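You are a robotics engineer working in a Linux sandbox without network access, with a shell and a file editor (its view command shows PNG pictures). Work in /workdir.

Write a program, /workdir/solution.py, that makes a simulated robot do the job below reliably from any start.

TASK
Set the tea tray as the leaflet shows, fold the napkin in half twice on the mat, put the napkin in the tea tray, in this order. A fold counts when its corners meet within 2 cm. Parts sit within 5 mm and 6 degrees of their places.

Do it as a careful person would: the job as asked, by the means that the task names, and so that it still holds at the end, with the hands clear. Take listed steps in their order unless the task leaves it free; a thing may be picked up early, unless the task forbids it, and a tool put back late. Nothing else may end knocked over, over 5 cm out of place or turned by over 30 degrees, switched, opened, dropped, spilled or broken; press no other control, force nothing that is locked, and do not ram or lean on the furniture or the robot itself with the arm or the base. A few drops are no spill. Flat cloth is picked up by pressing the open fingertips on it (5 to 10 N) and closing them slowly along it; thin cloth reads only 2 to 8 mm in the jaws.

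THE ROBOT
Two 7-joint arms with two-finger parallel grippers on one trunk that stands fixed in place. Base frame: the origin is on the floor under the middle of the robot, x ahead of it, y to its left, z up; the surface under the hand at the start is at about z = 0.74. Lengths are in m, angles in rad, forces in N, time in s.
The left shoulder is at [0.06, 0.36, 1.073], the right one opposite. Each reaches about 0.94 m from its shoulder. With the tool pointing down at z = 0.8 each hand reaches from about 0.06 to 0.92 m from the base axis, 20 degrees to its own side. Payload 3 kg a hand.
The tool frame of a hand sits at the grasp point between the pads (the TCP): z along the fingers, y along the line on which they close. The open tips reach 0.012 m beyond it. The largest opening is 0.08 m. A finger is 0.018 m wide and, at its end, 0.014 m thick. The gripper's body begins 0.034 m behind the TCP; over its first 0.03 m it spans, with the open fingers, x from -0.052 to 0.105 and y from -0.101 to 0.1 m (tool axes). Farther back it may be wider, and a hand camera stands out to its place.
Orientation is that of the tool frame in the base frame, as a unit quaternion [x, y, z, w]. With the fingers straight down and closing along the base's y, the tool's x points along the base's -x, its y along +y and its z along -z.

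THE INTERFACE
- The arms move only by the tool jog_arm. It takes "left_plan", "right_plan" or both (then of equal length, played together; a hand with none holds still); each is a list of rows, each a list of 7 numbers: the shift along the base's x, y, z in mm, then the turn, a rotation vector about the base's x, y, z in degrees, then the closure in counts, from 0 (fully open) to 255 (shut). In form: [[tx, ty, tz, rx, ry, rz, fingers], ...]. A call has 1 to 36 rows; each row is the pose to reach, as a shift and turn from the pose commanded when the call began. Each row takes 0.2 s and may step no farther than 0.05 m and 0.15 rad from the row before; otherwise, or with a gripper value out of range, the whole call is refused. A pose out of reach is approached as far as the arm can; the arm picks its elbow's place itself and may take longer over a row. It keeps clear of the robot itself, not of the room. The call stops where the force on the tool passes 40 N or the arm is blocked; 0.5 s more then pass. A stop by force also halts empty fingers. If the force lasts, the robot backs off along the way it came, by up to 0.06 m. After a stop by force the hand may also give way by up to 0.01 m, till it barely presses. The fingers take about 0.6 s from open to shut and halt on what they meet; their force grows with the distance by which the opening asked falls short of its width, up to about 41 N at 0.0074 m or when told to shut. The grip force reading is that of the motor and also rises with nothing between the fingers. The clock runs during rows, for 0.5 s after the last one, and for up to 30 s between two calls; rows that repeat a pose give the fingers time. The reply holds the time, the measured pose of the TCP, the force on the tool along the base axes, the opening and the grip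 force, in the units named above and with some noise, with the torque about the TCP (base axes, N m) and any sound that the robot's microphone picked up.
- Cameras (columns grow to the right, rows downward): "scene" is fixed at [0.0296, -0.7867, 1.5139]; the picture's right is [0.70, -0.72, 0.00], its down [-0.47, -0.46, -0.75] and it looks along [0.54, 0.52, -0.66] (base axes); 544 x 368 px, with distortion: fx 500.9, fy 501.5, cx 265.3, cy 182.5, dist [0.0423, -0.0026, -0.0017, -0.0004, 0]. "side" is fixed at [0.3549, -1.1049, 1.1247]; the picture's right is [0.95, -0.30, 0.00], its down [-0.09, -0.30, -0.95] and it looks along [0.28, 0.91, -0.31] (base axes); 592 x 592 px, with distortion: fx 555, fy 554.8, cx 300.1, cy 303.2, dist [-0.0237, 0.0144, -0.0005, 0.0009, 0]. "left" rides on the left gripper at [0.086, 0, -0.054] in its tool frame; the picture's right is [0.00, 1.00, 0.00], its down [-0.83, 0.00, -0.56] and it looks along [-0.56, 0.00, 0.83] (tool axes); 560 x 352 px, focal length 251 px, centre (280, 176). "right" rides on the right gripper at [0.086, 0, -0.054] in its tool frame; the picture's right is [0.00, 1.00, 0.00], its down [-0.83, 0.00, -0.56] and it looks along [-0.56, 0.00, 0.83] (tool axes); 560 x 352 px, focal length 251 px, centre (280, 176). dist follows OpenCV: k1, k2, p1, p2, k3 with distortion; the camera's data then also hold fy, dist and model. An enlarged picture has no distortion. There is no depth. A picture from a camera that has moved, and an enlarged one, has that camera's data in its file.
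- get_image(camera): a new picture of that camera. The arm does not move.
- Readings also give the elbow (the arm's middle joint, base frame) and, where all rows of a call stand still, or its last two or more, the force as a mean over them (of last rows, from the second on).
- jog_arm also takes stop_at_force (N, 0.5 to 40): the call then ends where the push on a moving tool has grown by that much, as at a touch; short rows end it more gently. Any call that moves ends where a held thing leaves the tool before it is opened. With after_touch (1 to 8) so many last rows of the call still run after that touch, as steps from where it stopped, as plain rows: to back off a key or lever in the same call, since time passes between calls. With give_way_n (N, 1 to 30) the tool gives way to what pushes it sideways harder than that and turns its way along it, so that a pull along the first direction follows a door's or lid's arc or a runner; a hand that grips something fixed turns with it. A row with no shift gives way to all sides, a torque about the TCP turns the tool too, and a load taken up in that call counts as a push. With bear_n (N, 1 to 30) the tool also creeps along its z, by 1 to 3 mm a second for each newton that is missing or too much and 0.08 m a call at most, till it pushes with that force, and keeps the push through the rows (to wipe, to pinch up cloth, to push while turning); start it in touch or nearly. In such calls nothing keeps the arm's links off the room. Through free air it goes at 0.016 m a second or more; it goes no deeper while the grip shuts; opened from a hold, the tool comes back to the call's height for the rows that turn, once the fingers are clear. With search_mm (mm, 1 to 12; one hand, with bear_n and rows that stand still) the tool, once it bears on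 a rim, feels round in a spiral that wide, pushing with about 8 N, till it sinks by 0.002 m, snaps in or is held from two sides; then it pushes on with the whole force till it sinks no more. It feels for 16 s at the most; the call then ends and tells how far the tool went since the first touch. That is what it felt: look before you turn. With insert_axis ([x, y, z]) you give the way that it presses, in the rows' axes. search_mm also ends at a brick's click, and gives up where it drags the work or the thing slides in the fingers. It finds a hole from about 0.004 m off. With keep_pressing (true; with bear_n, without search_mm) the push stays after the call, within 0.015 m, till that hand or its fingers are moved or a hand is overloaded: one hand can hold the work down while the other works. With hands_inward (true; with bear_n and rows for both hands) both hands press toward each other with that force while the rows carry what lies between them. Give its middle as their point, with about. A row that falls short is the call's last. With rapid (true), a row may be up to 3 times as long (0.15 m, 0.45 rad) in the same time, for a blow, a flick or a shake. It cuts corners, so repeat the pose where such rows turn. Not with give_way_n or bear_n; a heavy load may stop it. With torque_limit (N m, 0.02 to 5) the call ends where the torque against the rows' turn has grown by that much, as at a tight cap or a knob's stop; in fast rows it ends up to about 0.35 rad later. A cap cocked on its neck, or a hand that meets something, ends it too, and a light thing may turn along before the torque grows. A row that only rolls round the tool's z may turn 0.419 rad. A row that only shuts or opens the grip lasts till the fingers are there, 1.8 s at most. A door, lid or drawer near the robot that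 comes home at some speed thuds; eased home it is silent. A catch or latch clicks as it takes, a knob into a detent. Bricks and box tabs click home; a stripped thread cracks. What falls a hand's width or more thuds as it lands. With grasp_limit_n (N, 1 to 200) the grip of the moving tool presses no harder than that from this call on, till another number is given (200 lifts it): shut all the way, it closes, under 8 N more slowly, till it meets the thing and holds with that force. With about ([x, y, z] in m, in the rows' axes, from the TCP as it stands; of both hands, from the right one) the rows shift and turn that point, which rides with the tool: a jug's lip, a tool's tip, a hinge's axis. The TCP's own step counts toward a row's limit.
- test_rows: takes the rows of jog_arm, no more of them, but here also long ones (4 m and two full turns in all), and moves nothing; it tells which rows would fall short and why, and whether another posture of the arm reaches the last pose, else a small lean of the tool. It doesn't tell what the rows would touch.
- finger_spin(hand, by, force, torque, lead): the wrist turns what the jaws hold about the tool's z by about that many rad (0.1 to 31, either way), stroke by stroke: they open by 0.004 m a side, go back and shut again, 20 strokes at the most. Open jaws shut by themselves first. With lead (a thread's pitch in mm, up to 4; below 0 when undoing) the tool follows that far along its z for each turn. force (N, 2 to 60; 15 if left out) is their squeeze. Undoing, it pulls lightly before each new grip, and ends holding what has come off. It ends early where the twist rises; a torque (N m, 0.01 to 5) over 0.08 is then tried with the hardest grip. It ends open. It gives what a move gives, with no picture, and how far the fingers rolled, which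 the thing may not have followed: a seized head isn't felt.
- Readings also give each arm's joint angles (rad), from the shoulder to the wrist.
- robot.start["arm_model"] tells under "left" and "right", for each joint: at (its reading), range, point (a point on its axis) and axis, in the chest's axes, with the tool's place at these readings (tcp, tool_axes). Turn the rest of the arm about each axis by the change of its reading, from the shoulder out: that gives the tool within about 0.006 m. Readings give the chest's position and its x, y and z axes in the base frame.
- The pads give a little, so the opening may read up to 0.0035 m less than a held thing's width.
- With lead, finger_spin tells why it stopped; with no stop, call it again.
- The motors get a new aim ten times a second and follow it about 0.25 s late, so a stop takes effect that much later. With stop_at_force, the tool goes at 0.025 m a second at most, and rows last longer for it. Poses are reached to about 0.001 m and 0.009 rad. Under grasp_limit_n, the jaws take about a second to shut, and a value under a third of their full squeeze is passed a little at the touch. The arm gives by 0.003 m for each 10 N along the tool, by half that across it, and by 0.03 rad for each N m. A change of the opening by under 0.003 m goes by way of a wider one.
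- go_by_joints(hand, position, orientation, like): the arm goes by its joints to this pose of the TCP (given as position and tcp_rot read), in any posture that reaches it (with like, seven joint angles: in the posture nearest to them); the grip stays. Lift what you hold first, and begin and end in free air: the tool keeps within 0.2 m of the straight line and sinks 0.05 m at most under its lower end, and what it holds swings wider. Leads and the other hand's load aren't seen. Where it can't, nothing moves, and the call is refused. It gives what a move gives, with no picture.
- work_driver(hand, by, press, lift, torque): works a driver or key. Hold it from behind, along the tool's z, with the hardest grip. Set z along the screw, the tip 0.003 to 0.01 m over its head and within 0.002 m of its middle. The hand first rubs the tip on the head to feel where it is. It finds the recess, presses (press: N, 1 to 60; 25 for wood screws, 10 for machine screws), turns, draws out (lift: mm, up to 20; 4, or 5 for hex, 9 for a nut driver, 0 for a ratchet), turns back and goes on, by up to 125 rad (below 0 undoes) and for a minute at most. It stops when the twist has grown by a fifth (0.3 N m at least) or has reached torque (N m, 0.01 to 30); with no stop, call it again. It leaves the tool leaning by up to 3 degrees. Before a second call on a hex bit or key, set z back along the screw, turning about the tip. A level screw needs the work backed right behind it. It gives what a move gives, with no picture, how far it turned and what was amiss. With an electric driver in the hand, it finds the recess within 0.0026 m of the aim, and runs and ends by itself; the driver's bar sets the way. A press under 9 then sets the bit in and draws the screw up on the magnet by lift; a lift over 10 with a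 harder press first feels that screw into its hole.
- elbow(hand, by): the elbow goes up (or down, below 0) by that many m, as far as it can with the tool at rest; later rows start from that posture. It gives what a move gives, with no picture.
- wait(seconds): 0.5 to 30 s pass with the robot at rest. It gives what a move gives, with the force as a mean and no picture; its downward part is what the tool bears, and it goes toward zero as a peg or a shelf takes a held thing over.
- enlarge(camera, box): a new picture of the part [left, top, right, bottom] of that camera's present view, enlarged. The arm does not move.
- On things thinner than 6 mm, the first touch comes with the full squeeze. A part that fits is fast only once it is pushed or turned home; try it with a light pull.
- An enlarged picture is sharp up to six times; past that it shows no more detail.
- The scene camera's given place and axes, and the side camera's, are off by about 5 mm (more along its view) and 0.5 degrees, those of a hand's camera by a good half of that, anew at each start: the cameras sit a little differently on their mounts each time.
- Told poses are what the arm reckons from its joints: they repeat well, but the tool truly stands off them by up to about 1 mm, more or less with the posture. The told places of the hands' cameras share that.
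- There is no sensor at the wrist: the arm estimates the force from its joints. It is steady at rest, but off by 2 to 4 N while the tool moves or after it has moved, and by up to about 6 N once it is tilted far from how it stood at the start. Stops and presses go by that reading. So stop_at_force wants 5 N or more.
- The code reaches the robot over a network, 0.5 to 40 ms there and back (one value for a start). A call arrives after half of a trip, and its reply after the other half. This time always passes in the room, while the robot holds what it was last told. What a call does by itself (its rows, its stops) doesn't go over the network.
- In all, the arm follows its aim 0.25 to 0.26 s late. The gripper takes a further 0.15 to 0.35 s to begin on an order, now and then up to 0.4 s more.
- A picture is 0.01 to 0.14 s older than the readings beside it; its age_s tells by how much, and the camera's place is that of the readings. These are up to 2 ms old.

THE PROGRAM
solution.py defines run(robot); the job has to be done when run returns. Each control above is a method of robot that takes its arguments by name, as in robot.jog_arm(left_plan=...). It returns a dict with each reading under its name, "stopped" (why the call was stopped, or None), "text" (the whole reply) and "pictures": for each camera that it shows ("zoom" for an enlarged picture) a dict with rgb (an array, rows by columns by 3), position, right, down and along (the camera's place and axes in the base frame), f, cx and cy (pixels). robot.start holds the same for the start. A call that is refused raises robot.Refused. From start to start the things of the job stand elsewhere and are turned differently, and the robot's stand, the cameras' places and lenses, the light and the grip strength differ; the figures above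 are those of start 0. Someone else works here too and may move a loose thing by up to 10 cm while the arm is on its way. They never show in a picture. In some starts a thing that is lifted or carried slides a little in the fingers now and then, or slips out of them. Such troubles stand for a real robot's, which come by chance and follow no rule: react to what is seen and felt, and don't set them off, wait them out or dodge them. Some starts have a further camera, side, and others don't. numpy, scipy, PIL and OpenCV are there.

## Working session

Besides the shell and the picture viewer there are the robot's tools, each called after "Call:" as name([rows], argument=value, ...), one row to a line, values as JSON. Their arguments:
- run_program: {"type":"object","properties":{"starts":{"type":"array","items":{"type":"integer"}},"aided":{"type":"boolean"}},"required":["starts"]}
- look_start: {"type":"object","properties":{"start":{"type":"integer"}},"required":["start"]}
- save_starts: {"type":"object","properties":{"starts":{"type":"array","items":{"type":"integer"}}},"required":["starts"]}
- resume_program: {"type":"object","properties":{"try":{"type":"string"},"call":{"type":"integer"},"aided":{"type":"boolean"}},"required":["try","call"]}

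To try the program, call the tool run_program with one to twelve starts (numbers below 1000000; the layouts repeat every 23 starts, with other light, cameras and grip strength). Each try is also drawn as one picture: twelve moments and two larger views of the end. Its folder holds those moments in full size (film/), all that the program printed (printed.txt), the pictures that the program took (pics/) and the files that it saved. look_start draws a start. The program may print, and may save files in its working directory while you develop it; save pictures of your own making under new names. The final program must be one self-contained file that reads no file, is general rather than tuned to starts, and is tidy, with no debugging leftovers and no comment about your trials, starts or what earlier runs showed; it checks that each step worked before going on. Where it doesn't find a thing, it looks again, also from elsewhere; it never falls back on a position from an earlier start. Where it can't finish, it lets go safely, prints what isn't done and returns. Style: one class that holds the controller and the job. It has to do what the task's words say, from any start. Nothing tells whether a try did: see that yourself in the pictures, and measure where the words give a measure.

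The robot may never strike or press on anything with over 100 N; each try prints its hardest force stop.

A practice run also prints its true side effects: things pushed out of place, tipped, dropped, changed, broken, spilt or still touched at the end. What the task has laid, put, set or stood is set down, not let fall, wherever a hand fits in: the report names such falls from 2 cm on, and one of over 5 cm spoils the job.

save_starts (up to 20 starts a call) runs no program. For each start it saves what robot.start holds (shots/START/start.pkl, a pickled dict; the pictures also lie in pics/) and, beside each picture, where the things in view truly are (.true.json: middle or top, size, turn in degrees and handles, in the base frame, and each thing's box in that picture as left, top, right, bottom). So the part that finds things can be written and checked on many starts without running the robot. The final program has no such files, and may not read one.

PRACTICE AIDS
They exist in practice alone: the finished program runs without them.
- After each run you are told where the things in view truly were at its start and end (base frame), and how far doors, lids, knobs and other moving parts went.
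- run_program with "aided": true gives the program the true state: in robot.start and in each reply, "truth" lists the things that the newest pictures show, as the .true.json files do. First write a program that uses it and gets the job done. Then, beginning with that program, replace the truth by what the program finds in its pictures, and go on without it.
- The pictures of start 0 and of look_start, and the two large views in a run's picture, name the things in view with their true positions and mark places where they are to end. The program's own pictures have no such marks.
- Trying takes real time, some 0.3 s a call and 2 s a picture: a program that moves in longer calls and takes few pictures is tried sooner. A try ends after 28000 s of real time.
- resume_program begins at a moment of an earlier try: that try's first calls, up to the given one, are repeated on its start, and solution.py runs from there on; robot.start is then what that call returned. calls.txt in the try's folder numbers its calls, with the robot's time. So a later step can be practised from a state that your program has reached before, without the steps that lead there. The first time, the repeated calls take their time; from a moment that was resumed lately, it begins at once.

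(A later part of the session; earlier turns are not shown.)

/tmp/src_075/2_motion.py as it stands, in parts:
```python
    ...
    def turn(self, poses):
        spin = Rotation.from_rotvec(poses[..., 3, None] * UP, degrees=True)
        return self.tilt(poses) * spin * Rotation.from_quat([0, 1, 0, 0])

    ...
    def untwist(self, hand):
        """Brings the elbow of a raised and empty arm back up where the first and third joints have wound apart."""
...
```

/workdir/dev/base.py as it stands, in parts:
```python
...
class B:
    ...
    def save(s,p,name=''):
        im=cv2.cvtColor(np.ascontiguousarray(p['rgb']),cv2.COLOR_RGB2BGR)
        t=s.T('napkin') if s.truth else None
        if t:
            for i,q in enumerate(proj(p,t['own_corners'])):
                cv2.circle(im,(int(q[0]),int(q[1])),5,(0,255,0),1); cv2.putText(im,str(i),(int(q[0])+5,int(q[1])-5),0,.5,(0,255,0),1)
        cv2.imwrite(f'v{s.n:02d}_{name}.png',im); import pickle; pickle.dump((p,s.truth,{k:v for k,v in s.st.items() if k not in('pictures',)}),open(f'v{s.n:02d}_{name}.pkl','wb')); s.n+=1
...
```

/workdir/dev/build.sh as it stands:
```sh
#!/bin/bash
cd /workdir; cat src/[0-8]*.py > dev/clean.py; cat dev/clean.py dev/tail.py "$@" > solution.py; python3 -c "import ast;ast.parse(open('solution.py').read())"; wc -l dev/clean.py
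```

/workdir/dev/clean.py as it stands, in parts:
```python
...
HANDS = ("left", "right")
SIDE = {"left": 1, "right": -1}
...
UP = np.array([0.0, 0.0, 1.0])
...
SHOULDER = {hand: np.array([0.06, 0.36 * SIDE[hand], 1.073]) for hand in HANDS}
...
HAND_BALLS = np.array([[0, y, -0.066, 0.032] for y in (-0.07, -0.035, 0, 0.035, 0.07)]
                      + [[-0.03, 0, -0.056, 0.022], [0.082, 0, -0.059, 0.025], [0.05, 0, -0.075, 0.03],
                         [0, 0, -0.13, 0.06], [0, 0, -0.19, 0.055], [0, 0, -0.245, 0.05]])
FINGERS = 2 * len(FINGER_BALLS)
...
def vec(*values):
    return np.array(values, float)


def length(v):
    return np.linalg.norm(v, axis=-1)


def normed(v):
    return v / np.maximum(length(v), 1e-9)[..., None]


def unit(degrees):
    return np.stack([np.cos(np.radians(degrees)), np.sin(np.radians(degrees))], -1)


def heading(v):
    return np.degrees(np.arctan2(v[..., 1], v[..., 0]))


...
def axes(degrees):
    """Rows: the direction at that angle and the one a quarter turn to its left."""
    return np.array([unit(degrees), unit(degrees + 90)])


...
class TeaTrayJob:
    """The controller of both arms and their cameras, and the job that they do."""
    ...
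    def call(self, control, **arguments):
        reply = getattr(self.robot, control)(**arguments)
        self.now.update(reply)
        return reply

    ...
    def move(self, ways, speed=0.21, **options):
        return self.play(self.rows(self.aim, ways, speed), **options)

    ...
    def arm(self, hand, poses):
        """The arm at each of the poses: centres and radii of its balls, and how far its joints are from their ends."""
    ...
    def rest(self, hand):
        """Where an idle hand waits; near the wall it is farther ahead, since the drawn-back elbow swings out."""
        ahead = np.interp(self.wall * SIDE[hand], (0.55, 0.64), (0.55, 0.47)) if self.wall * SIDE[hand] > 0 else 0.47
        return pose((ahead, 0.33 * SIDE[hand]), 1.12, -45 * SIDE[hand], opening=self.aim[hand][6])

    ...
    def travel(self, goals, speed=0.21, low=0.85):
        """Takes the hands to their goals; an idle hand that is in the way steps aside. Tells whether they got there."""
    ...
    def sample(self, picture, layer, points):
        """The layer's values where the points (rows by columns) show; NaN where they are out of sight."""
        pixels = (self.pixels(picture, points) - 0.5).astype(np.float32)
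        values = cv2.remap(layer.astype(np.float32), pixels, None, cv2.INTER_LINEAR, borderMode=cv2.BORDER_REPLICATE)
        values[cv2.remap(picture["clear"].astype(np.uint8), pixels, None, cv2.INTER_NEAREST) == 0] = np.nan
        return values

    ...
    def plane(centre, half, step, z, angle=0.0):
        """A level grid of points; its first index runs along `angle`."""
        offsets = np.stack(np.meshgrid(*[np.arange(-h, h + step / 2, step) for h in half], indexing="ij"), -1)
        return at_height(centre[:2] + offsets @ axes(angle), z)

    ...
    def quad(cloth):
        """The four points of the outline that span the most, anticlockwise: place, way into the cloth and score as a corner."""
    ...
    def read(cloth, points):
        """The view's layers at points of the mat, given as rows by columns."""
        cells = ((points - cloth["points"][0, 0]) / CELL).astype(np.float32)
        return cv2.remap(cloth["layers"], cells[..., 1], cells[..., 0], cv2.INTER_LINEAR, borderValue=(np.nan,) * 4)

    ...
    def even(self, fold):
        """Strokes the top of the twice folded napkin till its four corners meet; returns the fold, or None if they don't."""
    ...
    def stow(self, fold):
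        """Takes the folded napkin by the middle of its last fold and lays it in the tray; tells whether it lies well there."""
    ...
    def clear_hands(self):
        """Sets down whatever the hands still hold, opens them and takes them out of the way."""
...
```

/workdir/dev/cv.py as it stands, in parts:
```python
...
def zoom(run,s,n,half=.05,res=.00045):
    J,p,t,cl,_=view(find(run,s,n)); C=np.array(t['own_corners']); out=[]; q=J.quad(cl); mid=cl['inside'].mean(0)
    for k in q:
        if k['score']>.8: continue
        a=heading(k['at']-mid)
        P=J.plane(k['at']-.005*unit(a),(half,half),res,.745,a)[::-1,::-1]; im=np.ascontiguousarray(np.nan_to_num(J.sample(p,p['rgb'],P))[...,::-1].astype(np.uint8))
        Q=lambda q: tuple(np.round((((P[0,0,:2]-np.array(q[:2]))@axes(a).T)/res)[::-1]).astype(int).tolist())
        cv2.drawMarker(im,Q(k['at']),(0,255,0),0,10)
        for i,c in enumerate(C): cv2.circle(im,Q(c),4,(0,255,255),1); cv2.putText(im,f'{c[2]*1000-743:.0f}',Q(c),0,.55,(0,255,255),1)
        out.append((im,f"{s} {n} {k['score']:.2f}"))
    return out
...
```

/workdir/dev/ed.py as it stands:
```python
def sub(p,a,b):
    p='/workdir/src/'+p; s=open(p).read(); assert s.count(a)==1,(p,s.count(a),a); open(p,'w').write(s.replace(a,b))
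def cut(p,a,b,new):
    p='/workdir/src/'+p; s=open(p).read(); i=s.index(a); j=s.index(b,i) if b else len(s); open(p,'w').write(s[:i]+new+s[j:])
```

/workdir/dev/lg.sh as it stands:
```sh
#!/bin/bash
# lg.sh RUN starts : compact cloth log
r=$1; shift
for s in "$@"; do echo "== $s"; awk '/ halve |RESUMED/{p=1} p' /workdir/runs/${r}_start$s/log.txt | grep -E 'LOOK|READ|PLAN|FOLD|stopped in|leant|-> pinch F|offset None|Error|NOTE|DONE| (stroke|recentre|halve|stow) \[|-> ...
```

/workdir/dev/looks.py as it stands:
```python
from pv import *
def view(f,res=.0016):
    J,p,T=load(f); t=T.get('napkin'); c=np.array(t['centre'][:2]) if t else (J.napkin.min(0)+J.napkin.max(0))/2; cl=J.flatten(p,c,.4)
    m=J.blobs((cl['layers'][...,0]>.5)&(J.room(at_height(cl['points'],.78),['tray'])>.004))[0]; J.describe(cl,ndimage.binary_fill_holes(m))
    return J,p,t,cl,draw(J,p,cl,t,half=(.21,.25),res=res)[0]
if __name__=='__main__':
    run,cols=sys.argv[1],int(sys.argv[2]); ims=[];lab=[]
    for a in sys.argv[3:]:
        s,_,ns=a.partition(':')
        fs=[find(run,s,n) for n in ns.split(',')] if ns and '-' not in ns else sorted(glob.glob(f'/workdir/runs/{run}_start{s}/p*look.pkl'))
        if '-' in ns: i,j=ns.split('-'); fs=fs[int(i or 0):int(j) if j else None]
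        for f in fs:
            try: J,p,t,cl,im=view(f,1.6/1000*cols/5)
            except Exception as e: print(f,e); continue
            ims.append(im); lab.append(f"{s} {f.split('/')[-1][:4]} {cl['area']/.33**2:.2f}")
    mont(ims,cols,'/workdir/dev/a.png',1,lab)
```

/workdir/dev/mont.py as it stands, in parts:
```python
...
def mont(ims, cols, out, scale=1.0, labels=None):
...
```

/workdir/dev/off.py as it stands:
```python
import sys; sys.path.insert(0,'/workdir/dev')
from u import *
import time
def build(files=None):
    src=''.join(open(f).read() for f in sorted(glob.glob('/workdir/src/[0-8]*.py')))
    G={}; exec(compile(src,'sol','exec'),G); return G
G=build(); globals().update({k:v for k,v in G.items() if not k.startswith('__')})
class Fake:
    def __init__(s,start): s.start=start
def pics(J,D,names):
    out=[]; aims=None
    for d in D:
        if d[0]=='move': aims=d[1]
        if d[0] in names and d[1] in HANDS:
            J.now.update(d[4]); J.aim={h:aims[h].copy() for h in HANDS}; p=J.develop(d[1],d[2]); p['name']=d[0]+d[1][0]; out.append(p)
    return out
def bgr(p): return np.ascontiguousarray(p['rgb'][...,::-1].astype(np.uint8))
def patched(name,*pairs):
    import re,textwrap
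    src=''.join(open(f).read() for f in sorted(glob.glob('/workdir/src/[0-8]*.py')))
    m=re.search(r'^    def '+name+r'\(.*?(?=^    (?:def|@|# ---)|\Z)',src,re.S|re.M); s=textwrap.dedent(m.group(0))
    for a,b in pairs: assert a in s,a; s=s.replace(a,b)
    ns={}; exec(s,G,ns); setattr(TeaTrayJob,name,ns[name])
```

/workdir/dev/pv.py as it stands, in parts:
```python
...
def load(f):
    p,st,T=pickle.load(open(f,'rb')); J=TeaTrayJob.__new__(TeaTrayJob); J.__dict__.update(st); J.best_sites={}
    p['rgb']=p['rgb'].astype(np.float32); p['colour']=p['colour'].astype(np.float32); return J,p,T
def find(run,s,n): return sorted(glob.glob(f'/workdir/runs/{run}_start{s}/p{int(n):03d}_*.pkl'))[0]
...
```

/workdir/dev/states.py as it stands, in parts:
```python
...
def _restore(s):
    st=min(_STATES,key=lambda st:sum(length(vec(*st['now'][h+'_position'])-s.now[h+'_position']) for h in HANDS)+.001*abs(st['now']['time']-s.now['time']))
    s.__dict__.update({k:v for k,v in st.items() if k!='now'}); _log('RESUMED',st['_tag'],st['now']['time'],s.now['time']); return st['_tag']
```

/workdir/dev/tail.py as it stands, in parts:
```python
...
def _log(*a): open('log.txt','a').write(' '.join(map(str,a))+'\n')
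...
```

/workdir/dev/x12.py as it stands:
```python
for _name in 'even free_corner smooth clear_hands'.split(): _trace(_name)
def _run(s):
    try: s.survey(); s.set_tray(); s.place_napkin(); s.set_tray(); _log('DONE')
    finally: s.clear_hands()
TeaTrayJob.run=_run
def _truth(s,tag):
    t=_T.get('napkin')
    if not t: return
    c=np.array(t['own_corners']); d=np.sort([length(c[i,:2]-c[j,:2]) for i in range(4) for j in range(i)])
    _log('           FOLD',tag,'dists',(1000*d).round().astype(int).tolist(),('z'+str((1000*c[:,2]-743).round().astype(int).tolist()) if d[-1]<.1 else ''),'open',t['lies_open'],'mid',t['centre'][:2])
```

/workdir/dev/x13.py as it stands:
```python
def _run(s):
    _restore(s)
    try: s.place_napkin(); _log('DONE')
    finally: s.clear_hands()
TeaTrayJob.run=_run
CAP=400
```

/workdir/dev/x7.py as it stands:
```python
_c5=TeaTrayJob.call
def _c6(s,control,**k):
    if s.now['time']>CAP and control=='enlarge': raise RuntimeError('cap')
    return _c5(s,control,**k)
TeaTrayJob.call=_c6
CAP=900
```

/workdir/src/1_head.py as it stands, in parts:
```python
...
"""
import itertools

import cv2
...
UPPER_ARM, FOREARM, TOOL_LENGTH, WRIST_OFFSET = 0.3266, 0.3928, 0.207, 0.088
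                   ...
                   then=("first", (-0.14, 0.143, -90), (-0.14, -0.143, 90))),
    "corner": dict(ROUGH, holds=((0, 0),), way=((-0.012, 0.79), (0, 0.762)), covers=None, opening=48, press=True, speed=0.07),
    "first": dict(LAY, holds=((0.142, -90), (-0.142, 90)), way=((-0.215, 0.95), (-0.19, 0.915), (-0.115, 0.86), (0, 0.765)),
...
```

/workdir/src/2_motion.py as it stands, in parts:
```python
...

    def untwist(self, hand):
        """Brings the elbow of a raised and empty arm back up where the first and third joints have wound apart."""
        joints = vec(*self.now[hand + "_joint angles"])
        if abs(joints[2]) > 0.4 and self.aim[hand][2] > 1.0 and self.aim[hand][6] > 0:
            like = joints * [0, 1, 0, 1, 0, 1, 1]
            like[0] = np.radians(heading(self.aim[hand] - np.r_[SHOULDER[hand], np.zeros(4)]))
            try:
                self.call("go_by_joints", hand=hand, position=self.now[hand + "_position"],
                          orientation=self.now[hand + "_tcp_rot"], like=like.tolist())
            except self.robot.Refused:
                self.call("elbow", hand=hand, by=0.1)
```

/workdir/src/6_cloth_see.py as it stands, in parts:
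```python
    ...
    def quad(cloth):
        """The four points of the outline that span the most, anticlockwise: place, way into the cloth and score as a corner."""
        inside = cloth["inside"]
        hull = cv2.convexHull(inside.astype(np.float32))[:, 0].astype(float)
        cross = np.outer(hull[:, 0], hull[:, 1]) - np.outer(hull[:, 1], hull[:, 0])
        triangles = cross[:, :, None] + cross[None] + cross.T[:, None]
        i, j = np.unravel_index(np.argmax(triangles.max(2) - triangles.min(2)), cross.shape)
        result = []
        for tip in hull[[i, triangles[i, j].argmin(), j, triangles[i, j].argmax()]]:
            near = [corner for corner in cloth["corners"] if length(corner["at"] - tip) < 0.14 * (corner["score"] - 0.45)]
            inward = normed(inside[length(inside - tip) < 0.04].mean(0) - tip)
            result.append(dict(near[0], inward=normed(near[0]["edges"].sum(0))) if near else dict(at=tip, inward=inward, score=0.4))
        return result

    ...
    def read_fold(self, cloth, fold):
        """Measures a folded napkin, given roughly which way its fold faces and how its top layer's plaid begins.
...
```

View /workdir/runs/077_start3/film.png

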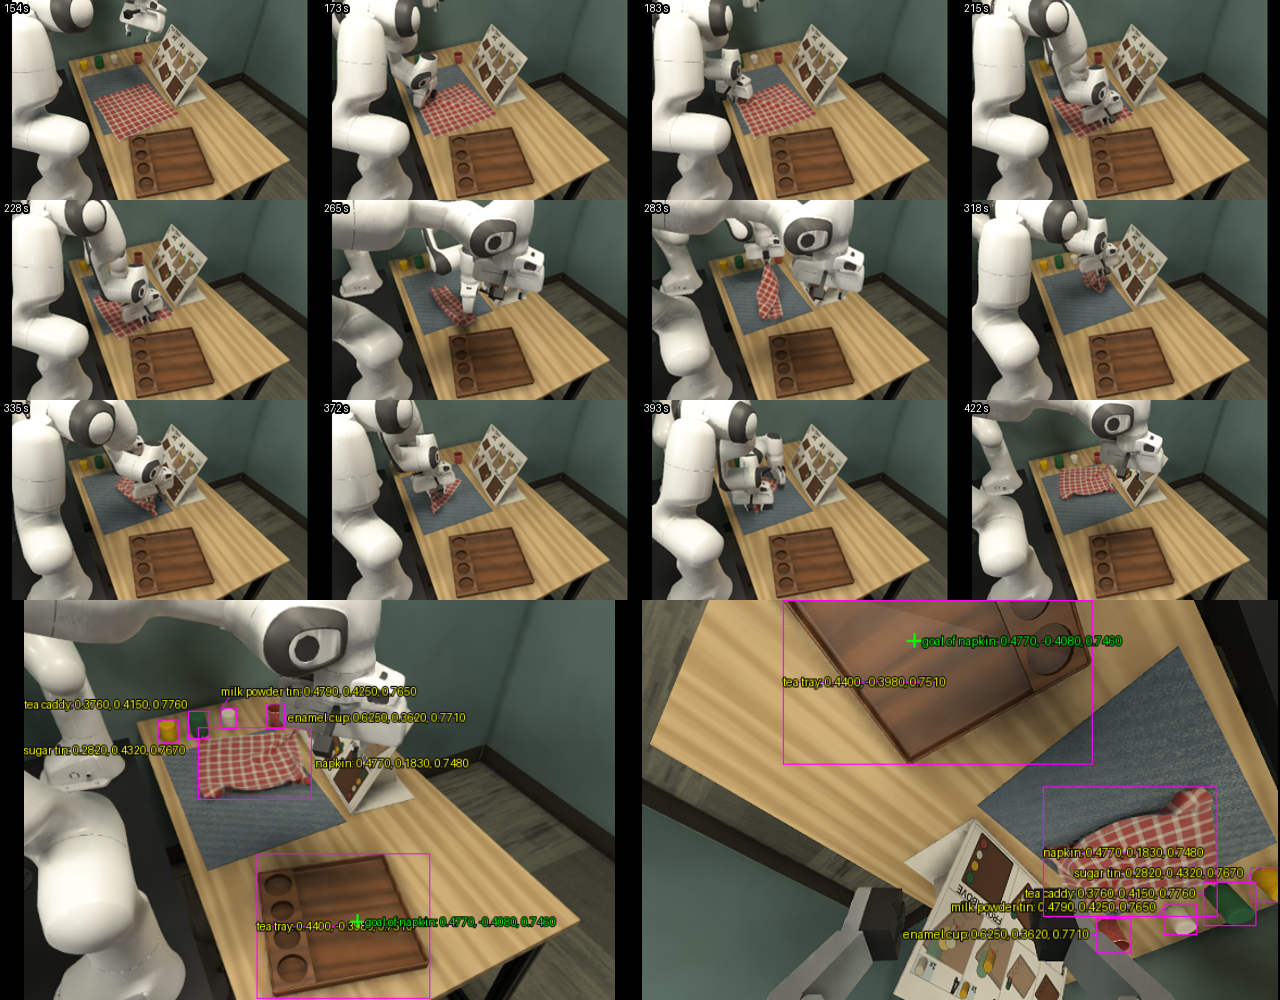

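```bash
cd /workdir/dev; cat > t39.py <<'E'
from pv import *
import os
if not os.path.exists('elb.pkl'):
    D=[]
    for f in sorted(glob.glob('/workdir/runs/06[0-2]*/p*.pkl')+glob.glob('/workdir/runs/07[67]*/p*.pkl')):
        p,st,T=pickle.load(open(f,'rb')); D.append((f[14:],{k:v for k,v in st['now'].items() if k.startswith(('left','right'))},st['aim'],st['wall']))
    pickle.dump(D,open('elb.pkl','wb'))
D=pickle.load(open('elb.pkl','rb')); J=TeaTrayJob.__new__(TeaTrayJob); J.load={h:None for h in HANDS}; R=[]; seen=set()
for f,now,aim,wall in D:
    for h in HANDS:
        q=vec(*now[h+'_joint angles']); key=tuple(q.round(2))
        if key in seen: continue
        seen.add(key); c,r,j=J.arm(h,aim[h]); n=FINGERS+len(HAND_BALLS); el=(c[n]+c[n+4])/2; wr=(c[n+3]+c[n+7])/2; lv=normed((wr-SHOULDER[h])*[1,1,0]); ac=np.cross(UP,lv)*SIDE[h]
        e=vec(*now[h+'_elbow']); R.append(((e-el)@ac,aim[h][4:6]@ac[:2],aim[h][4:6]@lv[:2],SIDE[h]*heading(lv),length(wr-SHOULDER[h]),SIDE[h]*(aim[h][3]-heading(lv)),aim[h][2],*(q*[SIDE[h],1,SIDE[h],1,SIDE[h],1,SIDE[h]])))
R=np.array(R); print(len(R),np.percentile(R[:,0],(1,5,25,50,75,95,99)).round(3))
X=np.c_[np.ones(len(R)),R[:,1:6]]; w=np.linalg.lstsq(X,R[:,0],rcond=None)[0]; print(w.round(4),R[:,0].std().round(3),(R[:,0]-X@w).std().round(3))
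for lo in range(-75,31,15):
    m=(R[:,3]>=lo)&(R[:,3]<lo+15)
    if m.any(): print(lo,m.sum(),np.percentile(R[m,0],(5,50,95)).round(3),'q1,q3',R[m,7].mean().round(2),R[m,9].mean().round(2))
for f,now,aim,wall in D:
    if f.startswith('077') : print(f[11:15],aim['left'][:6].round(2),now['left_elbow'],np.round(now['left_joint angles'],1))
E
python3 t39.py
```

```text
910 [-0.058 -0.033 -0.006  0.005  0.024  0.055  0.093]
[-0.0101 -0.0006 -0.0003 -0.0006  0.0103 -0.0001] 0.029 0.028
-75 2 [-0.013  0.024  0.061] q1,q3 -0.94 -0.14
-60 41 [-0.032  0.022  0.082] q1,q3 -0.22 0.29
-45 214 [-0.028  0.015  0.057] q1,q3 -0.22 0.15
-30 240 [-0.029  0.008  0.055] q1,q3 -0.09 0.1
-15 401 [-0.041  0.     0.05 ] q1,q3 -0.06 0.05
0 12 [-0.005  0.007  0.037] q1,q3 0.02 0.01
p001 [  0.5    0.33   1.2  -45.     0.     0.  ] [0.023, 0.321, 1.3952] [-0.3 -0.4  0.3  2.1  0.1  1.4 -0.8]
p002 [  0.5    0.33   1.12 -45.     0.     0.  ] [0.0299, 0.3202, 1.3962] [-0.3 -0.4  0.4  2.3  0.1  1.2 -0.8]
p003 [  0.5    0.33   1.2  -45.     0.     0.  ] [0.023, 0.32, 1.3949] [-0.3 -0.4  0.3  2.1  0.1  1.4 -0.8]
p004 [  0.46  -0.07   1.13 -45.   -21.21  21.21] [0.2772, 0.246, 1.289] [ 0.2  0.7  1.   1.2 -0.4  2.1  0.3]
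p005 [  0.4    0.11   0.85 -87.92  -0.43  11.99] [0.2201, 0.364, 1.3581] [-0.5  0.4  1.1  2.5 -0.7  0.8 -0.3]
p006 [  0.4    0.11   0.85 -87.92  -0.43  11.99] [0.2201, 0.364, 1.3581] [-0.5  0.4  1.1  2.5 -0.7  0.8 -0.3]
p007 [  0.45   0.2    1.01 -70.09   0.26   6.96] [0.125, 0.4969, 1.3619] [-1.6  0.6  2.1  2.5 -0.7  1.1 -0.3]
p008 [  0.45   0.2    1.02 -69.93   0.77   7.3 ] [0.115, 0.4881, 1.368] [-1.7  0.5  2.2  2.5 -0.6  1.1 -0.3]
p009 [   0.48   -0.17    0.85 -214.43    0.      0.  ] [0.344, 0.264, 1.203] [ 0.1  1.   1.   1.7 -1.   1.1 -2.3]
p010 [  0.51   0.08   1.13 -15.   -28.98   7.76] [0.2118, 0.3128, 1.3578] [0.  0.3 0.6 1.6 0.  1.8 0.3]
p011 [  0.4    0.43   1.2  -45.     0.     0.  ] [-0.0639, 0.3329, 1.3741] [-0.2 -0.7  0.   2.4  0.   1.4 -1. ]
p012 [  0.55   0.06   1.13   0.   -30.     0.  ] [0.2469, 0.3091, 1.3362] [0.1 0.4 0.5 1.4 0.1 1.8 0.6]
p013 [  0.52   0.24   0.85 -93.25   0.68  11.98] [0.2081, 0.3492, 1.364] [-0.2  0.2  0.4  2.4 -0.5  0.6 -0.9]
p014 [  0.52   0.24   0.85 -93.25   0.68  11.98] [0.2081, 0.3492, 1.364] [-0.2  0.2  0.4  2.4 -0.5  0.6 -0.9]
p015 [  0.49   0.12   1.13 -45.   -21.21  21.21] [0.1789, 0.31, 1.3732] [ 0.1  0.2  0.5  1.7 -0.2  1.8 -0.2]
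p016 [ 0.53  0.15  0.85 -0.52  0.    0.  ] [0.2239, 0.326, 1.3539] [ 0.   0.3  0.4  2.4 -0.2  0.5  0.6]
p017 [ 0.53  0.15  0.85 -0.52  0.    0.  ] [0.2239, 0.326, 1.3539] [ 0.   0.3  0.4  2.4 -0.2  0.5  0.6]
```

```bash
cd /workdir; grep -h JOINTS runs/077_start3/log.txt runs/076_start3/log.txt | cut -c1-170 | head -12; grep -h 'JOINTS elbow' runs/06*/log.txt | cut -c1-170 | head; grep -h 'JOINTS go' runs/06*/log.txt | wc -l;  grep -c leant runs/06[0-2]*/log.txt | grep -v ':0'; grep -B1 -A1 go_by runs/077_start3/calls.txt | cut -c1-100 | head -12
```

```text
           JOINTS go_by_joints left [0.3, 0.6, 0.7, 1.2, -0.3, 2.0, 0.2] [0.2, 0.7, 1.0, 1.2, -0.4, 2.1, 0.3] None
           JOINTS go_by_joints right [0.5, -0.5, -0.5, 2.4, -0.3, 1.2, -0.7] [0.0, -0.4, -0.2, 2.4, -0.1, 1.2, -0.9] None
           JOINTS go_by_joints left [-0.3, 0.4, 0.9, 1.6, -0.1, 1.8, 0.4] [0.0, 0.3, 0.6, 1.6, 0.0, 1.8, 0.3] None
           JOINTS go_by_joints left [0.1, 0.4, 0.5, 1.4, 0.1, 1.8, 0.6] [0.1, 0.4, 0.5, 1.4, 0.1, 1.8, 0.6] None
           JOINTS go_by_joints left [0.1, 0.2, 0.5, 1.7, -0.2, 1.8, -0.2] [0.1, 0.2, 0.5, 1.7, -0.2, 1.8, -0.2] None
           JOINTS go_by_joints left [-0.3, 0.1, 0.5, 1.8, 0.2, 1.7, 0.5] [-0.1, 0.1, 0.4, 1.8, 0.2, 1.7, 0.5] None
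           JOINTS go_by_joints right [0.7, -0.5, -0.5, 2.4, -0.3, 1.2, -0.5] [0.2, -0.5, -0.1, 2.4, -0.0, 1.2, -0.7] None
           JOINTS go_by_joints left [0.3, 0.7, 0.8, 1.1, -0.3, 2.0, 0.3] [0.2, 0.7, 1.0, 1.1, -0.5, 2.1, 0.3] None
           JOINTS go_by_joints left [-0.5, -0.4, 0.4, 2.1, 0.2, 1.4, -0.9] [-0.1, -0.4, 0.1, 2.1, 0.0, 1.4, -0.8] None
           JOINTS go_by_joints left [0.4, 0.4, 0.6, 1.3, -0.1, 1.9, 0.2] [0.1, 0.6, 1.0, 1.3, -0.3, 2.0, 0.3] None
           JOINTS go_by_joints left [-0.4, -0.4, 0.4, 2.3, 0.2, 1.2, -0.9] [-0.0, -0.3, 0.1, 2.3, 0.0, 1.2, -0.7] None
           JOINTS go_by_joints left [0.4, 0.4, 0.5, 1.5, -0.1, 1.9, 0.2] [0.1, 0.5, 0.9, 1.4, -0.2, 1.9, 0.3] None
105
runs/062_start6/log.txt:4
runs/062_start9/log.txt:3
84 189.8 s jog_arm
85 190.8 s go_by_joints
86 190.9 s enlarge
--
111 265.3 s jog_arm
112 266.7 s go_by_joints
113 266.8 s get_image
--
122 293.6 s jog_arm
123 294.9 s go_by_joints
124 294.9 s enlarge
--
```

```bash
cd /workdir; cat > dev/x14.py <<'E'
def _run(s):
    _restore(s); s.untwist=lambda h:None
    def el(h):
        t=s.now['time']; b=(s.now[h+'_elbow'],np.round(s.now[h+'_joint angles'],1).tolist(),s.now[h+'_position'])
        try: r=s.call('elbow',hand=h,by=.15); _log('NOTE',b,'->',s.now[h+'_elbow'],np.round(s.now[h+'_joint angles'],1).tolist(),s.now[h+'_position'],round(s.now['time']-t,1),r['stopped'],[l for l in r['text'].split('\n') if 'elbow' in l and not l.startswith(('left_','right_'))])
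        except s.robot.Refused as e: _log('NOTE refused',b,e)
    s.travel({'left':vec(.46,-.07,1.13,-45,-21,21,80),'right':s.rest('right')})
    s.travel({'left':vec(.4,.11,.85,-88,0,12,44),'right':vec(.435,-.172,.85,94,0,-12,44)}); el('left'); el('right'); el('left')
    s.move({'left':[vec(.58,.32,.95,-90,8,20,44)],'right':[vec(.58,.04,.95,90,0,-12,44)]},.15); el('left')
    s.travel({'left':vec(.46,-.07,1.13,-45,-21,21,80),'right':s.rest('right')}); el('left')
    s.travel({'left':s.rest('left')}); el('left')
TeaTrayJob.run=_run
E
dev/build.sh dev/c1.py dev/states.py dev/x14.py
```

```text
1783 dev/clean.py
```

Call:
resume_program(try="062_start3", call=64, aided=true)

```text
start 3: the program ran to its end; ended at 176 s after 11 calls; force stops 0; side effects: none; picture: runs/078_start3/film.png
truly, at the start (base frame, m): tea tray middle [0.44, -0.398, 0.751], turned 165.0 degrees; tea caddy middle [0.376, 0.415, 0.776], turned 141.0 degrees; sugar tin middle [0.282, 0.432, 0.767], turned -170.0 degrees; milk powder tin middle [0.479, 0.425, 0.765], turned -119.0 degrees; enamel cup middle [0.625, 0.362, 0.771], turned 33.0 degrees; napkin middle [0.421, 0.071, 0.76], its own corners [[0.376, 0.168, 0.772], [0.395, 0.063, 0.744], [0.468, 0.043, 0.774], [0.491, 0.142, 0.744]], 24% lying open; tea tray top [0.477, -0.408, 0.746], turned 165.0 degrees; tea tray leaflet middle [0.74, 0.064, 0.873], turned -95.0 degrees
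truly, at the end (base frame, m): tea tray middle [0.44, -0.398, 0.751], turned 165.0 degrees; tea caddy middle [0.376, 0.415, 0.776], turned 141.0 degrees; sugar tin middle [0.282, 0.432, 0.767], turned -170.0 degrees; milk powder tin middle [0.479, 0.425, 0.765], turned -119.0 degrees; enamel cup middle [0.625, 0.362, 0.771], turned 33.0 degrees; napkin middle [0.431, -0.047, 0.743], its own corners [[0.285, -0.222, 0.741], [0.618, -0.198, 0.741], [0.58, 0.126, 0.751], [0.268, 0.094, 0.744]], 96% lying open; mat top [0.42, 0.095, 0.743], turned -90.0 degrees; tea tray top [0.477, -0.408, 0.746], turned 165.0 degrees
```

```bash
cd /workdir; grep -E 'NOTE|leant|Error' runs/078_start3/log.txt | cut -c1-400
```

```text
NOTE ([0.187, 0.3229, 1.3719], [-0.2, 0.2, 0.8, 2.5, -0.5, 0.7, -0.5], [0.4, 0.1094, 0.8501]) -> [0.187, 0.3229, 1.3719] [-0.2, 0.2, 0.8, 2.5, -0.5, 0.7, -0.5] [0.4, 0.1093, 0.8501] 0.8 None []
NOTE ([0.1548, -0.2869, 1.3772], [1.0, 0.1, -0.5, 2.6, -0.2, 0.6, -0.9], [0.4353, -0.1715, 0.8501]) -> [0.1548, -0.2869, 1.3772] [1.0, 0.1, -0.5, 2.6, -0.2, 0.6, -0.9] [0.4353, -0.1715, 0.8501] 0.8 None []
NOTE ([0.187, 0.3229, 1.3719], [-0.2, 0.2, 0.8, 2.5, -0.5, 0.7, -0.5], [0.4, 0.1093, 0.8501]) -> [0.187, 0.3229, 1.3719] [-0.2, 0.2, 0.8, 2.5, -0.5, 0.7, -0.5] [0.4, 0.1093, 0.8501] 0.8 None []
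NOTE ([0.1671, 0.36, 1.381], [-0.4, 0.1, 0.6, 2.3, -0.6, 0.7, -0.9], [0.5796, 0.3202, 0.95]) -> [0.1671, 0.36, 1.381] [-0.4, 0.1, 0.6, 2.3, -0.6, 0.7, -0.9] [0.5796, 0.3201, 0.9501] 0.8 None []
NOTE ([0.264, 0.2369, 1.296], [0.3, 0.6, 0.8, 1.2, -0.3, 2.0, 0.3], [0.4594, -0.07, 1.1297]) -> [0.2218, 0.204, 1.31] [0.7, 0.5, 0.2, 1.2, -0.0, 2.0, 0.1] [0.4598, -0.0708, 1.1299] 1.7 None []
NOTE ([0.0331, 0.392, 1.3972], [0.3, -0.4, -0.3, 2.3, -0.1, 1.2, -0.6], [0.5046, 0.331, 1.1204]) -> [0.0329, 0.3909, 1.397] [0.3, -0.4, -0.3, 2.3, -0.1, 1.2, -0.6] [0.5046, 0.3305, 1.1203] 0.8 None []
```

```bash
cd /workdir/dev; python3 - <<'E'
from ed import *
cut('2_motion.py','    def untwist(self, hand):',None,'''    def untwist(self, hand):
        """Brings the elbow back up where the first and third joints have wound apart; a raised and empty arm goes by its joints."""
        joints, place = vec(*self.now[hand + "_joint angles"]), self.aim[hand]
        if abs(joints[2]) > 0.4 and place[2] > 1.0 and place[6] > 0:
            like = joints * [0, 1, 0, 1, 0, 1, 1]
            like[0] = -SIDE[hand] * np.radians(heading(place[:3] - TOOL_LENGTH * self.turn(place).apply(UP) - SHOULDER[hand]))
            with contextlib.suppress(self.robot.Refused):
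                self.call("go_by_joints", hand=hand, position=self.now[hand + "_position"],
                          orientation=self.now[hand + "_tcp_rot"], like=like.tolist())
        if abs(self.now[hand + "_joint angles"][2]) > 0.8:
            with contextlib.suppress(self.robot.Refused):
                self.call("elbow", hand=hand, by=0.1)
''')
sub('1_head.py','import itertools\n','import contextlib\nimport itertools\n')
E
cd ..; dev/build.sh dev/c1.py dev/x12.py dev/x7.py dev/states.py dev/x13.py
```

```text
1784 dev/clean.py
```

Call:
resume_program(try="062_start3", call=64, aided=true)

```text
start 3: the program ran to its end; ended at 420 s after 116 calls; force stops 0; side effects: none; picture: runs/079_start3/film.png
truly, at the start (base frame, m): tea tray middle [0.44, -0.398, 0.751], turned 165.0 degrees; tea caddy middle [0.376, 0.415, 0.776], turned 141.0 degrees; sugar tin middle [0.282, 0.432, 0.767], turned -170.0 degrees; milk powder tin middle [0.479, 0.425, 0.765], turned -119.0 degrees; enamel cup middle [0.625, 0.362, 0.771], turned 33.0 degrees; napkin middle [0.421, 0.071, 0.76], its own corners [[0.376, 0.168, 0.772], [0.395, 0.063, 0.744], [0.468, 0.043, 0.774], [0.491, 0.142, 0.744]], 24% lying open; tea tray top [0.477, -0.408, 0.746], turned 165.0 degrees; tea tray leaflet middle [0.74, 0.064, 0.873], turned -95.0 degrees
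truly, at the end (base frame, m): tea tray middle [0.44, -0.398, 0.751], turned 165.0 degrees; tea caddy middle [0.376, 0.415, 0.776], turned 141.0 degrees; sugar tin middle [0.282, 0.432, 0.767], turned -170.0 degrees; milk powder tin middle [0.479, 0.425, 0.765], turned -119.0 degrees; enamel cup middle [0.625, 0.362, 0.771], turned 33.0 degrees; napkin middle [0.435, 0.193, 0.745], its own corners [[0.506, 0.363, 0.742], [0.514, 0.025, 0.747], [0.514, 0.027, 0.75], [0.514, 0.361, 0.741]], 51% lying open; mat top [0.42, 0.095, 0.743], turned -90.0 degrees; tea tray top [0.477, -0.408, 0.746], turned 165.0 degrees
RuntimeError('cap')
```

```bash
cd /workdir; dev/lg.sh 079 3; grep -h JOINTS runs/079_start3/log.txt | cut -c12-170 | head -8
```

```text
== 3
 halve
155 p1 1.00 (.96 .68 .97 .93) d314,316,456 corner:0.09
210 p3 .91 (.95 .63 .97 .93) d260,300,438 stroke
225 p4 .94 (.96 .87 .96 .92) d285,318,454 stroke
237 p5 1.00 (.96 .40 .96 .95) d312,324,475 corner:0.08
305 p7 .93 (.96 .64 .97 .94) d282,285,446 stroke
318 p8 1.01 (.97 .67 .97 .94) d312,316,461 corner:0.11
342 p10 .95 (.96 .89 .96 .95) d294,297,452 stroke
355 p11 1.00 (.97 .98 .95 .96) d320,321,472 first:1.14 if s.now['time']>CAP and control=='enlarge': raise RuntimeError('cap') RuntimeError('cap')

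JOINTS elbow left [-0.1, 0.2, 1.0, 2.7, -0.3, 0.5, 0.4] [0.6, 0.1, 0.3, 2.7, -0.0, 0.5, 0.2] None
JOINTS elbow right [2.8, -0.9, -2.0, 2.0, -1.0, 1.0, -2.0] [2.8, -0.8, -2.1, 2.0, -0.9, 0.9, -2.0] None
JOINTS elbow left [2.4, 0.5, -1.8, 2.0, 0.0, 1.5, -1.1] [2.6, 0.2, -1.9, 2.0, -0.2, 1.5, -0.9] None
JOINTS go_by_joints right [1.5, -1.1, -1.0, 2.3, -0.9, 1.6, 0.0] [0.7, -0.5, -0.5, 2.4, -0.3, 1.2, -0.5] None
JOINTS go_by_joints left [2.3, 0.5, -2.4, 2.3, 0.4, 1.2, -1.0] [0.1, -0.3, 0.0, 2.3, 0.0, 1.2, -0.7] None
JOINTS go_by_joints right [0.7, -0.5, -0.5, 2.4, -0.3, 1.2, -0.5] [0.2, -0.5, -0.1, 2.4, -0.0, 1.2, -0.7] None
```

```bash
cd /workdir; sed -n 7,22p runs/079_start3/log.txt | cut -c1-200; awk '/p005/{p=1} p' runs/079_start3/log.txt | sed -n 5,20p | cut -c1-200; cd dev; cat > cz.py <<'E'
from looks import *
# cz.py RUN cols start:n,n : zoom on the corner that is worst in the first picture named
def zoom(run,s,n,near,half=.06,res=.0005):
    J,p,t,cl,_=view(find(run,s,n)); C=np.array(t['own_corners']); q=J.quad(cl); mid=cl['inside'].mean(0)
    k=min(q,key=lambda k:k['score'] if near is None else length(k['at']-near)); a=heading(k['at']-mid)
    P=J.plane(k['at']-.025*unit(a),(half,half),res,.745,a)[::-1,::-1]; im=np.ascontiguousarray(np.nan_to_num(J.sample(p,p['rgb'],P))[...,::-1].astype(np.uint8))
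    Q=lambda q: tuple(np.round((((P[0,0,:2]-np.array(q[:2]))@axes(a).T)/res)[::-1]).astype(int).tolist())
    cv2.drawMarker(im,Q(k['at']),(0,255,0),0,10)
    for i,c in enumerate(C): cv2.circle(im,Q(c),4,(0,255,255),1); cv2.putText(im,f'{c[2]*1000-743:.0f}',Q(c),0,.55,(0,255,255),1)
    return im,f"{s} {n} {k['score']:.2f}",k['at']
o=[]
for a in sys.argv[3:]:
    s,ns=a.split(':'); near=None
    for n in ns.split(','): im,l,near=zoom(sys.argv[1],s,n,near); o.append((im,l))
mont([a for a,_ in o],int(sys.argv[2]),'/workdir/dev/a.png',1,[b for _,b in o])
E
python3 cz.py 079 4 3:1,3,4,5,7,8,10,11
```

```text
 155.0 #66     lay [corner, <cloth>, [[0, [[0.3036, 0.0717, -42.6794]]]]] 
           PLAN corner cost 0.09 site [0.3124, 0.0636, -42.6794] r [0.304 0.072] -43>-43 t0 L12
                pic p002_free_corner_lay right 
 159.1 #68       offset [<cloth>, <cloth>, [0.3036, 0.0717], False] 
              -> offset [-0.0004, -0.0012]
 159.1 #68       pinch [{right:{down:[0.3032, 0.0705, 0.758, -42.6794, 0.0, 0.0, 48.0], sweep:[0.0, -0.0], bare:False, thin:0.0008, thick:0.0200}}] 
                  . r[0.3036, 0.0705, 0.757] F[0.6, 0.2, -1.6] w0.0481 g0.1 touch
                  . r[0.3036, 0.0721, 0.7565] F[0.3, -1.3, 8.3] w0.0 g13.4 
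                  . r[0.3028, 0.0716, 0.7569] F[0.2, 0.9, -1.7] w0.0507 g0.1 touch
                  . r[0.3035, 0.0716, 0.7568] F[-0.8, -0.5, 9.0] w0.0 g16.9 
                  . r[0.3034, 0.071, 0.7569] F[2.3, 0.1, 1.3] w0.0559 g0.0 touch
                  . r[0.3032, 0.071, 0.7569] F[1.5, 0.5, -1.0] w0.0089 g0.7 stopped in row 8 (right hand): the held thing left the tool; the commanded pose is now the measured one
                  . r[0.3031, 0.071, 0.7571] F[1.1, 0.9, -1.6] w0.0022 g15.3 
              -> pinch True
 203.7 #86       let_go [[right], [0.0, -0.0], True] 
            -> lay {cost:0.0903, site:[0.3124, 0.0636, -42.6794], grips:[[0.3036, 0.0717, -42.6794]], ways:{right:<(9, 7)>}, idle:{left:[0.5047, 0.33, 1.12, -45.0, 0.0, 0.0, 0.0]}, done:True}
 237.6 #107     lay [corner, <cloth>, [[0, [[0.2996, 0.0889, -43.7576]]]]] 
           PLAN corner cost 0.08 site [0.3083, 0.0806, -43.7576] r [0.3   0.089] -44>-44 t0 L0
                pic p006_free_corner_lay right 
 242.0 #109       offset [<cloth>, <cloth>, [0.2996, 0.0889], False] 
              -> offset [0.0, -0.0008]
 242.0 #109       pinch [{right:{down:[0.2996, 0.0881, 0.758, -43.7576, 0.0, 0.0, 48.0], sweep:[0.0, -0.0], bare:False, thin:0.0008, thick:0.0200}}] 
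                  . r[0.2993, 0.0878, 0.7568] F[1.6, -0.4, 0.3] w0.0481 g0.1 touch
                  . r[0.3001, 0.0887, 0.7568] F[0.9, -0.5, 7.5] w0.0 g9.4 
                  . r[0.2996, 0.0881, 0.7569] F[0.5, -0.3, 0.3] w0.0525 g0.1 touch
                  . r[0.3, 0.0884, 0.7566] F[0.3, 1.9, 6.0] w0.0 g9.3 
                  . r[0.2997, 0.0883, 0.7567] F[1.1, 1.3, -0.4] w0.0559 g0.0 touch
                  . r[0.3006, 0.0894, 0.7565] F[0.7, 1.3, 6.6] w0.0044 g2.6 
              -> pinch True
 298.0 #126       let_go [[right], [0.0, -0.0], True] 
            -> lay {cost:0.0807, site:[0.3083, 0.0806, -43.7576], grips:[[0.2996, 0.0889, -43.7576]], ways:{right:<(9, 7)>}, idle:{left:[0.5047, 0.33, 1.12, -45.0, 0.0, 0.0, 80.0]}, done:True}
              pic p007_free_corner_look right 
```

View /workdir/dev/a.png

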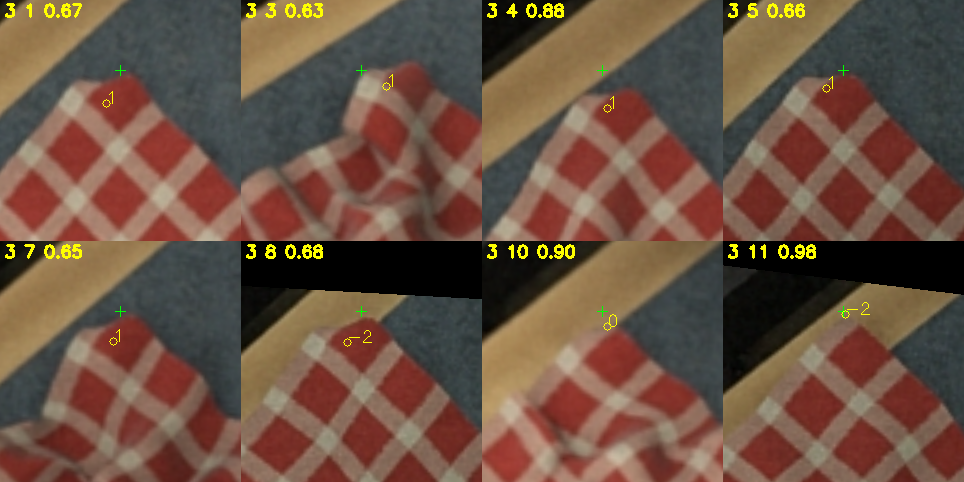

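```bash
cd /workdir/dev; cat > t40.py <<'E'
from looks import *
import re
R=[]
for d in sorted(glob.glob('/workdir/runs/06[0-2]_start*')+glob.glob('/workdir/runs/07[679]_start*')):
    for n,a in re.findall(r'LOOK p(\d+) area ([\d.]+)',open(d+'/log.txt').read()):
        if float(a)<.93: continue
        J,p,t,cl,_=view(glob.glob(f'{d}/p{int(n):03d}_*')[0]); C=np.array(t['own_corners'])[:,:2]
        for k in J.quad(cl):
            if k['score']>.75: R.append((k['score'],1000*length(cl['inside']-k['at']).min(),1000*(C[length(C-k['at']).argmin()]-k['at'])@k['inward']))
R=np.array(R); np.save('t40.npy',R)
E
timeout 550 python3 t40.py; python3 - <<'E'
import numpy as np
R=np.load('/workdir/dev/t40.npy'); print(len(R))
for a,b in((.75,.84),(.84,.88),(.88,.92),(.92,1.01)):
    print(a,[ (lambda x: f"{(x>11).sum()}/{len(x)}")(R[(R[:,0]>=a)&(R[:,0]<b)&(R[:,1]>=c)&(R[:,1]<d),2]) for c,d in((0,2),(2,3),(3,4),(4,5),(5,7),(7,99))])
E
```

```text
138
0.75 ['0/1', '1/2', '0/0', '0/0', '2/4', '0/0']
0.84 ['0/1', '0/1', '0/2', '0/0', '0/1', '0/2']
0.88 ['0/1', '0/5', '0/4', '0/2', '0/1', '2/3']
0.92 ['0/36', '0/25', '0/22', '0/16', '0/9', '0/0']
```

```bash
cd /workdir/dev; python3 - <<'E'
from ed import *
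sub('6_cloth_see.py','''            inward = normed(inside[length(inside - tip) < 0.04].mean(0) - tip)
            result.append(dict(near[0], inward=normed(near[0]["edges"].sum(0))) if near else dict(at=tip, inward=inward, score=0.4))
''','''            if near:
                blunt = max(length(inside - near[0]["at"]).min() - 0.003, 0)
                result.append(dict(near[0], inward=normed(near[0]["edges"].sum(0)), score=near[0]["score"] - 10 * blunt))
            else:
                result.append(dict(at=tip, inward=normed(inside[length(inside - tip) < 0.04].mean(0) - tip), score=0.4))
''')
sub('1_head.py','covers=None, opening=48, press=True, speed=0.07),','covers=None, opening=54, press=True, speed=0.04),')
E
cat > t41.py <<'E'
from looks import *
for n in (25,27):
    J,p,t,cl,_=view(find('062',3,n)); fold=pickle.load(open(f'/workdir/runs/062_start3/fold{n:03d}.pkl','rb'))
    J.view=lambda *a,**k:p; J.look_at_tray=lambda:None; J.stroke=lambda l:print('stroke',l); J.travel=lambda *a,**k:False
    f=J.even(fold); print(f and (f['gaps'],f['widths']))
    f=J.read_fold(cl,fold); print(J.stow(f))
J.robot=type('R',(),{'Refused':KeyError}); J.move=lambda *a,**k:print('move',a); J.touch=J.set_fingers=J.move; J.clear_hands()
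E
python3 t41.py 2>&1 | cut -c1-200; cd ..; dev/build.sh dev/c1.py dev/x12.py dev/x7.py
```

```text
(array([[-0.0005, -0.0021],
       [-0.0009, -0.0078],
       [-0.0009, -0.0057]]), array([0.0093, 0.0112]))
False
stroke [(array([ 0.4215, -0.3903]), array([ 0.4051, -0.4036]))]
stroke [(array([ 0.4216, -0.3899]), array([ 0.4049, -0.4044]))]
stroke [(array([ 0.4211, -0.3899]), array([ 0.4041, -0.4041]))]
None
stroke [(array([ 0.4214, -0.39  ]), array([ 0.4051, -0.4044]))]
stroke [(array([ 0.4209, -0.39  ]), array([ 0.4038, -0.4041]))]
stroke [(array([ 0.4218, -0.3898]), array([ 0.4057, -0.4049]))]
False
move ({'left': [array([  0.5047,   0.33  ,   1.2   , -45.    ,   0.    ,   0.    ,  80.    ])]}, 0.12)
1787 dev/clean.py
```

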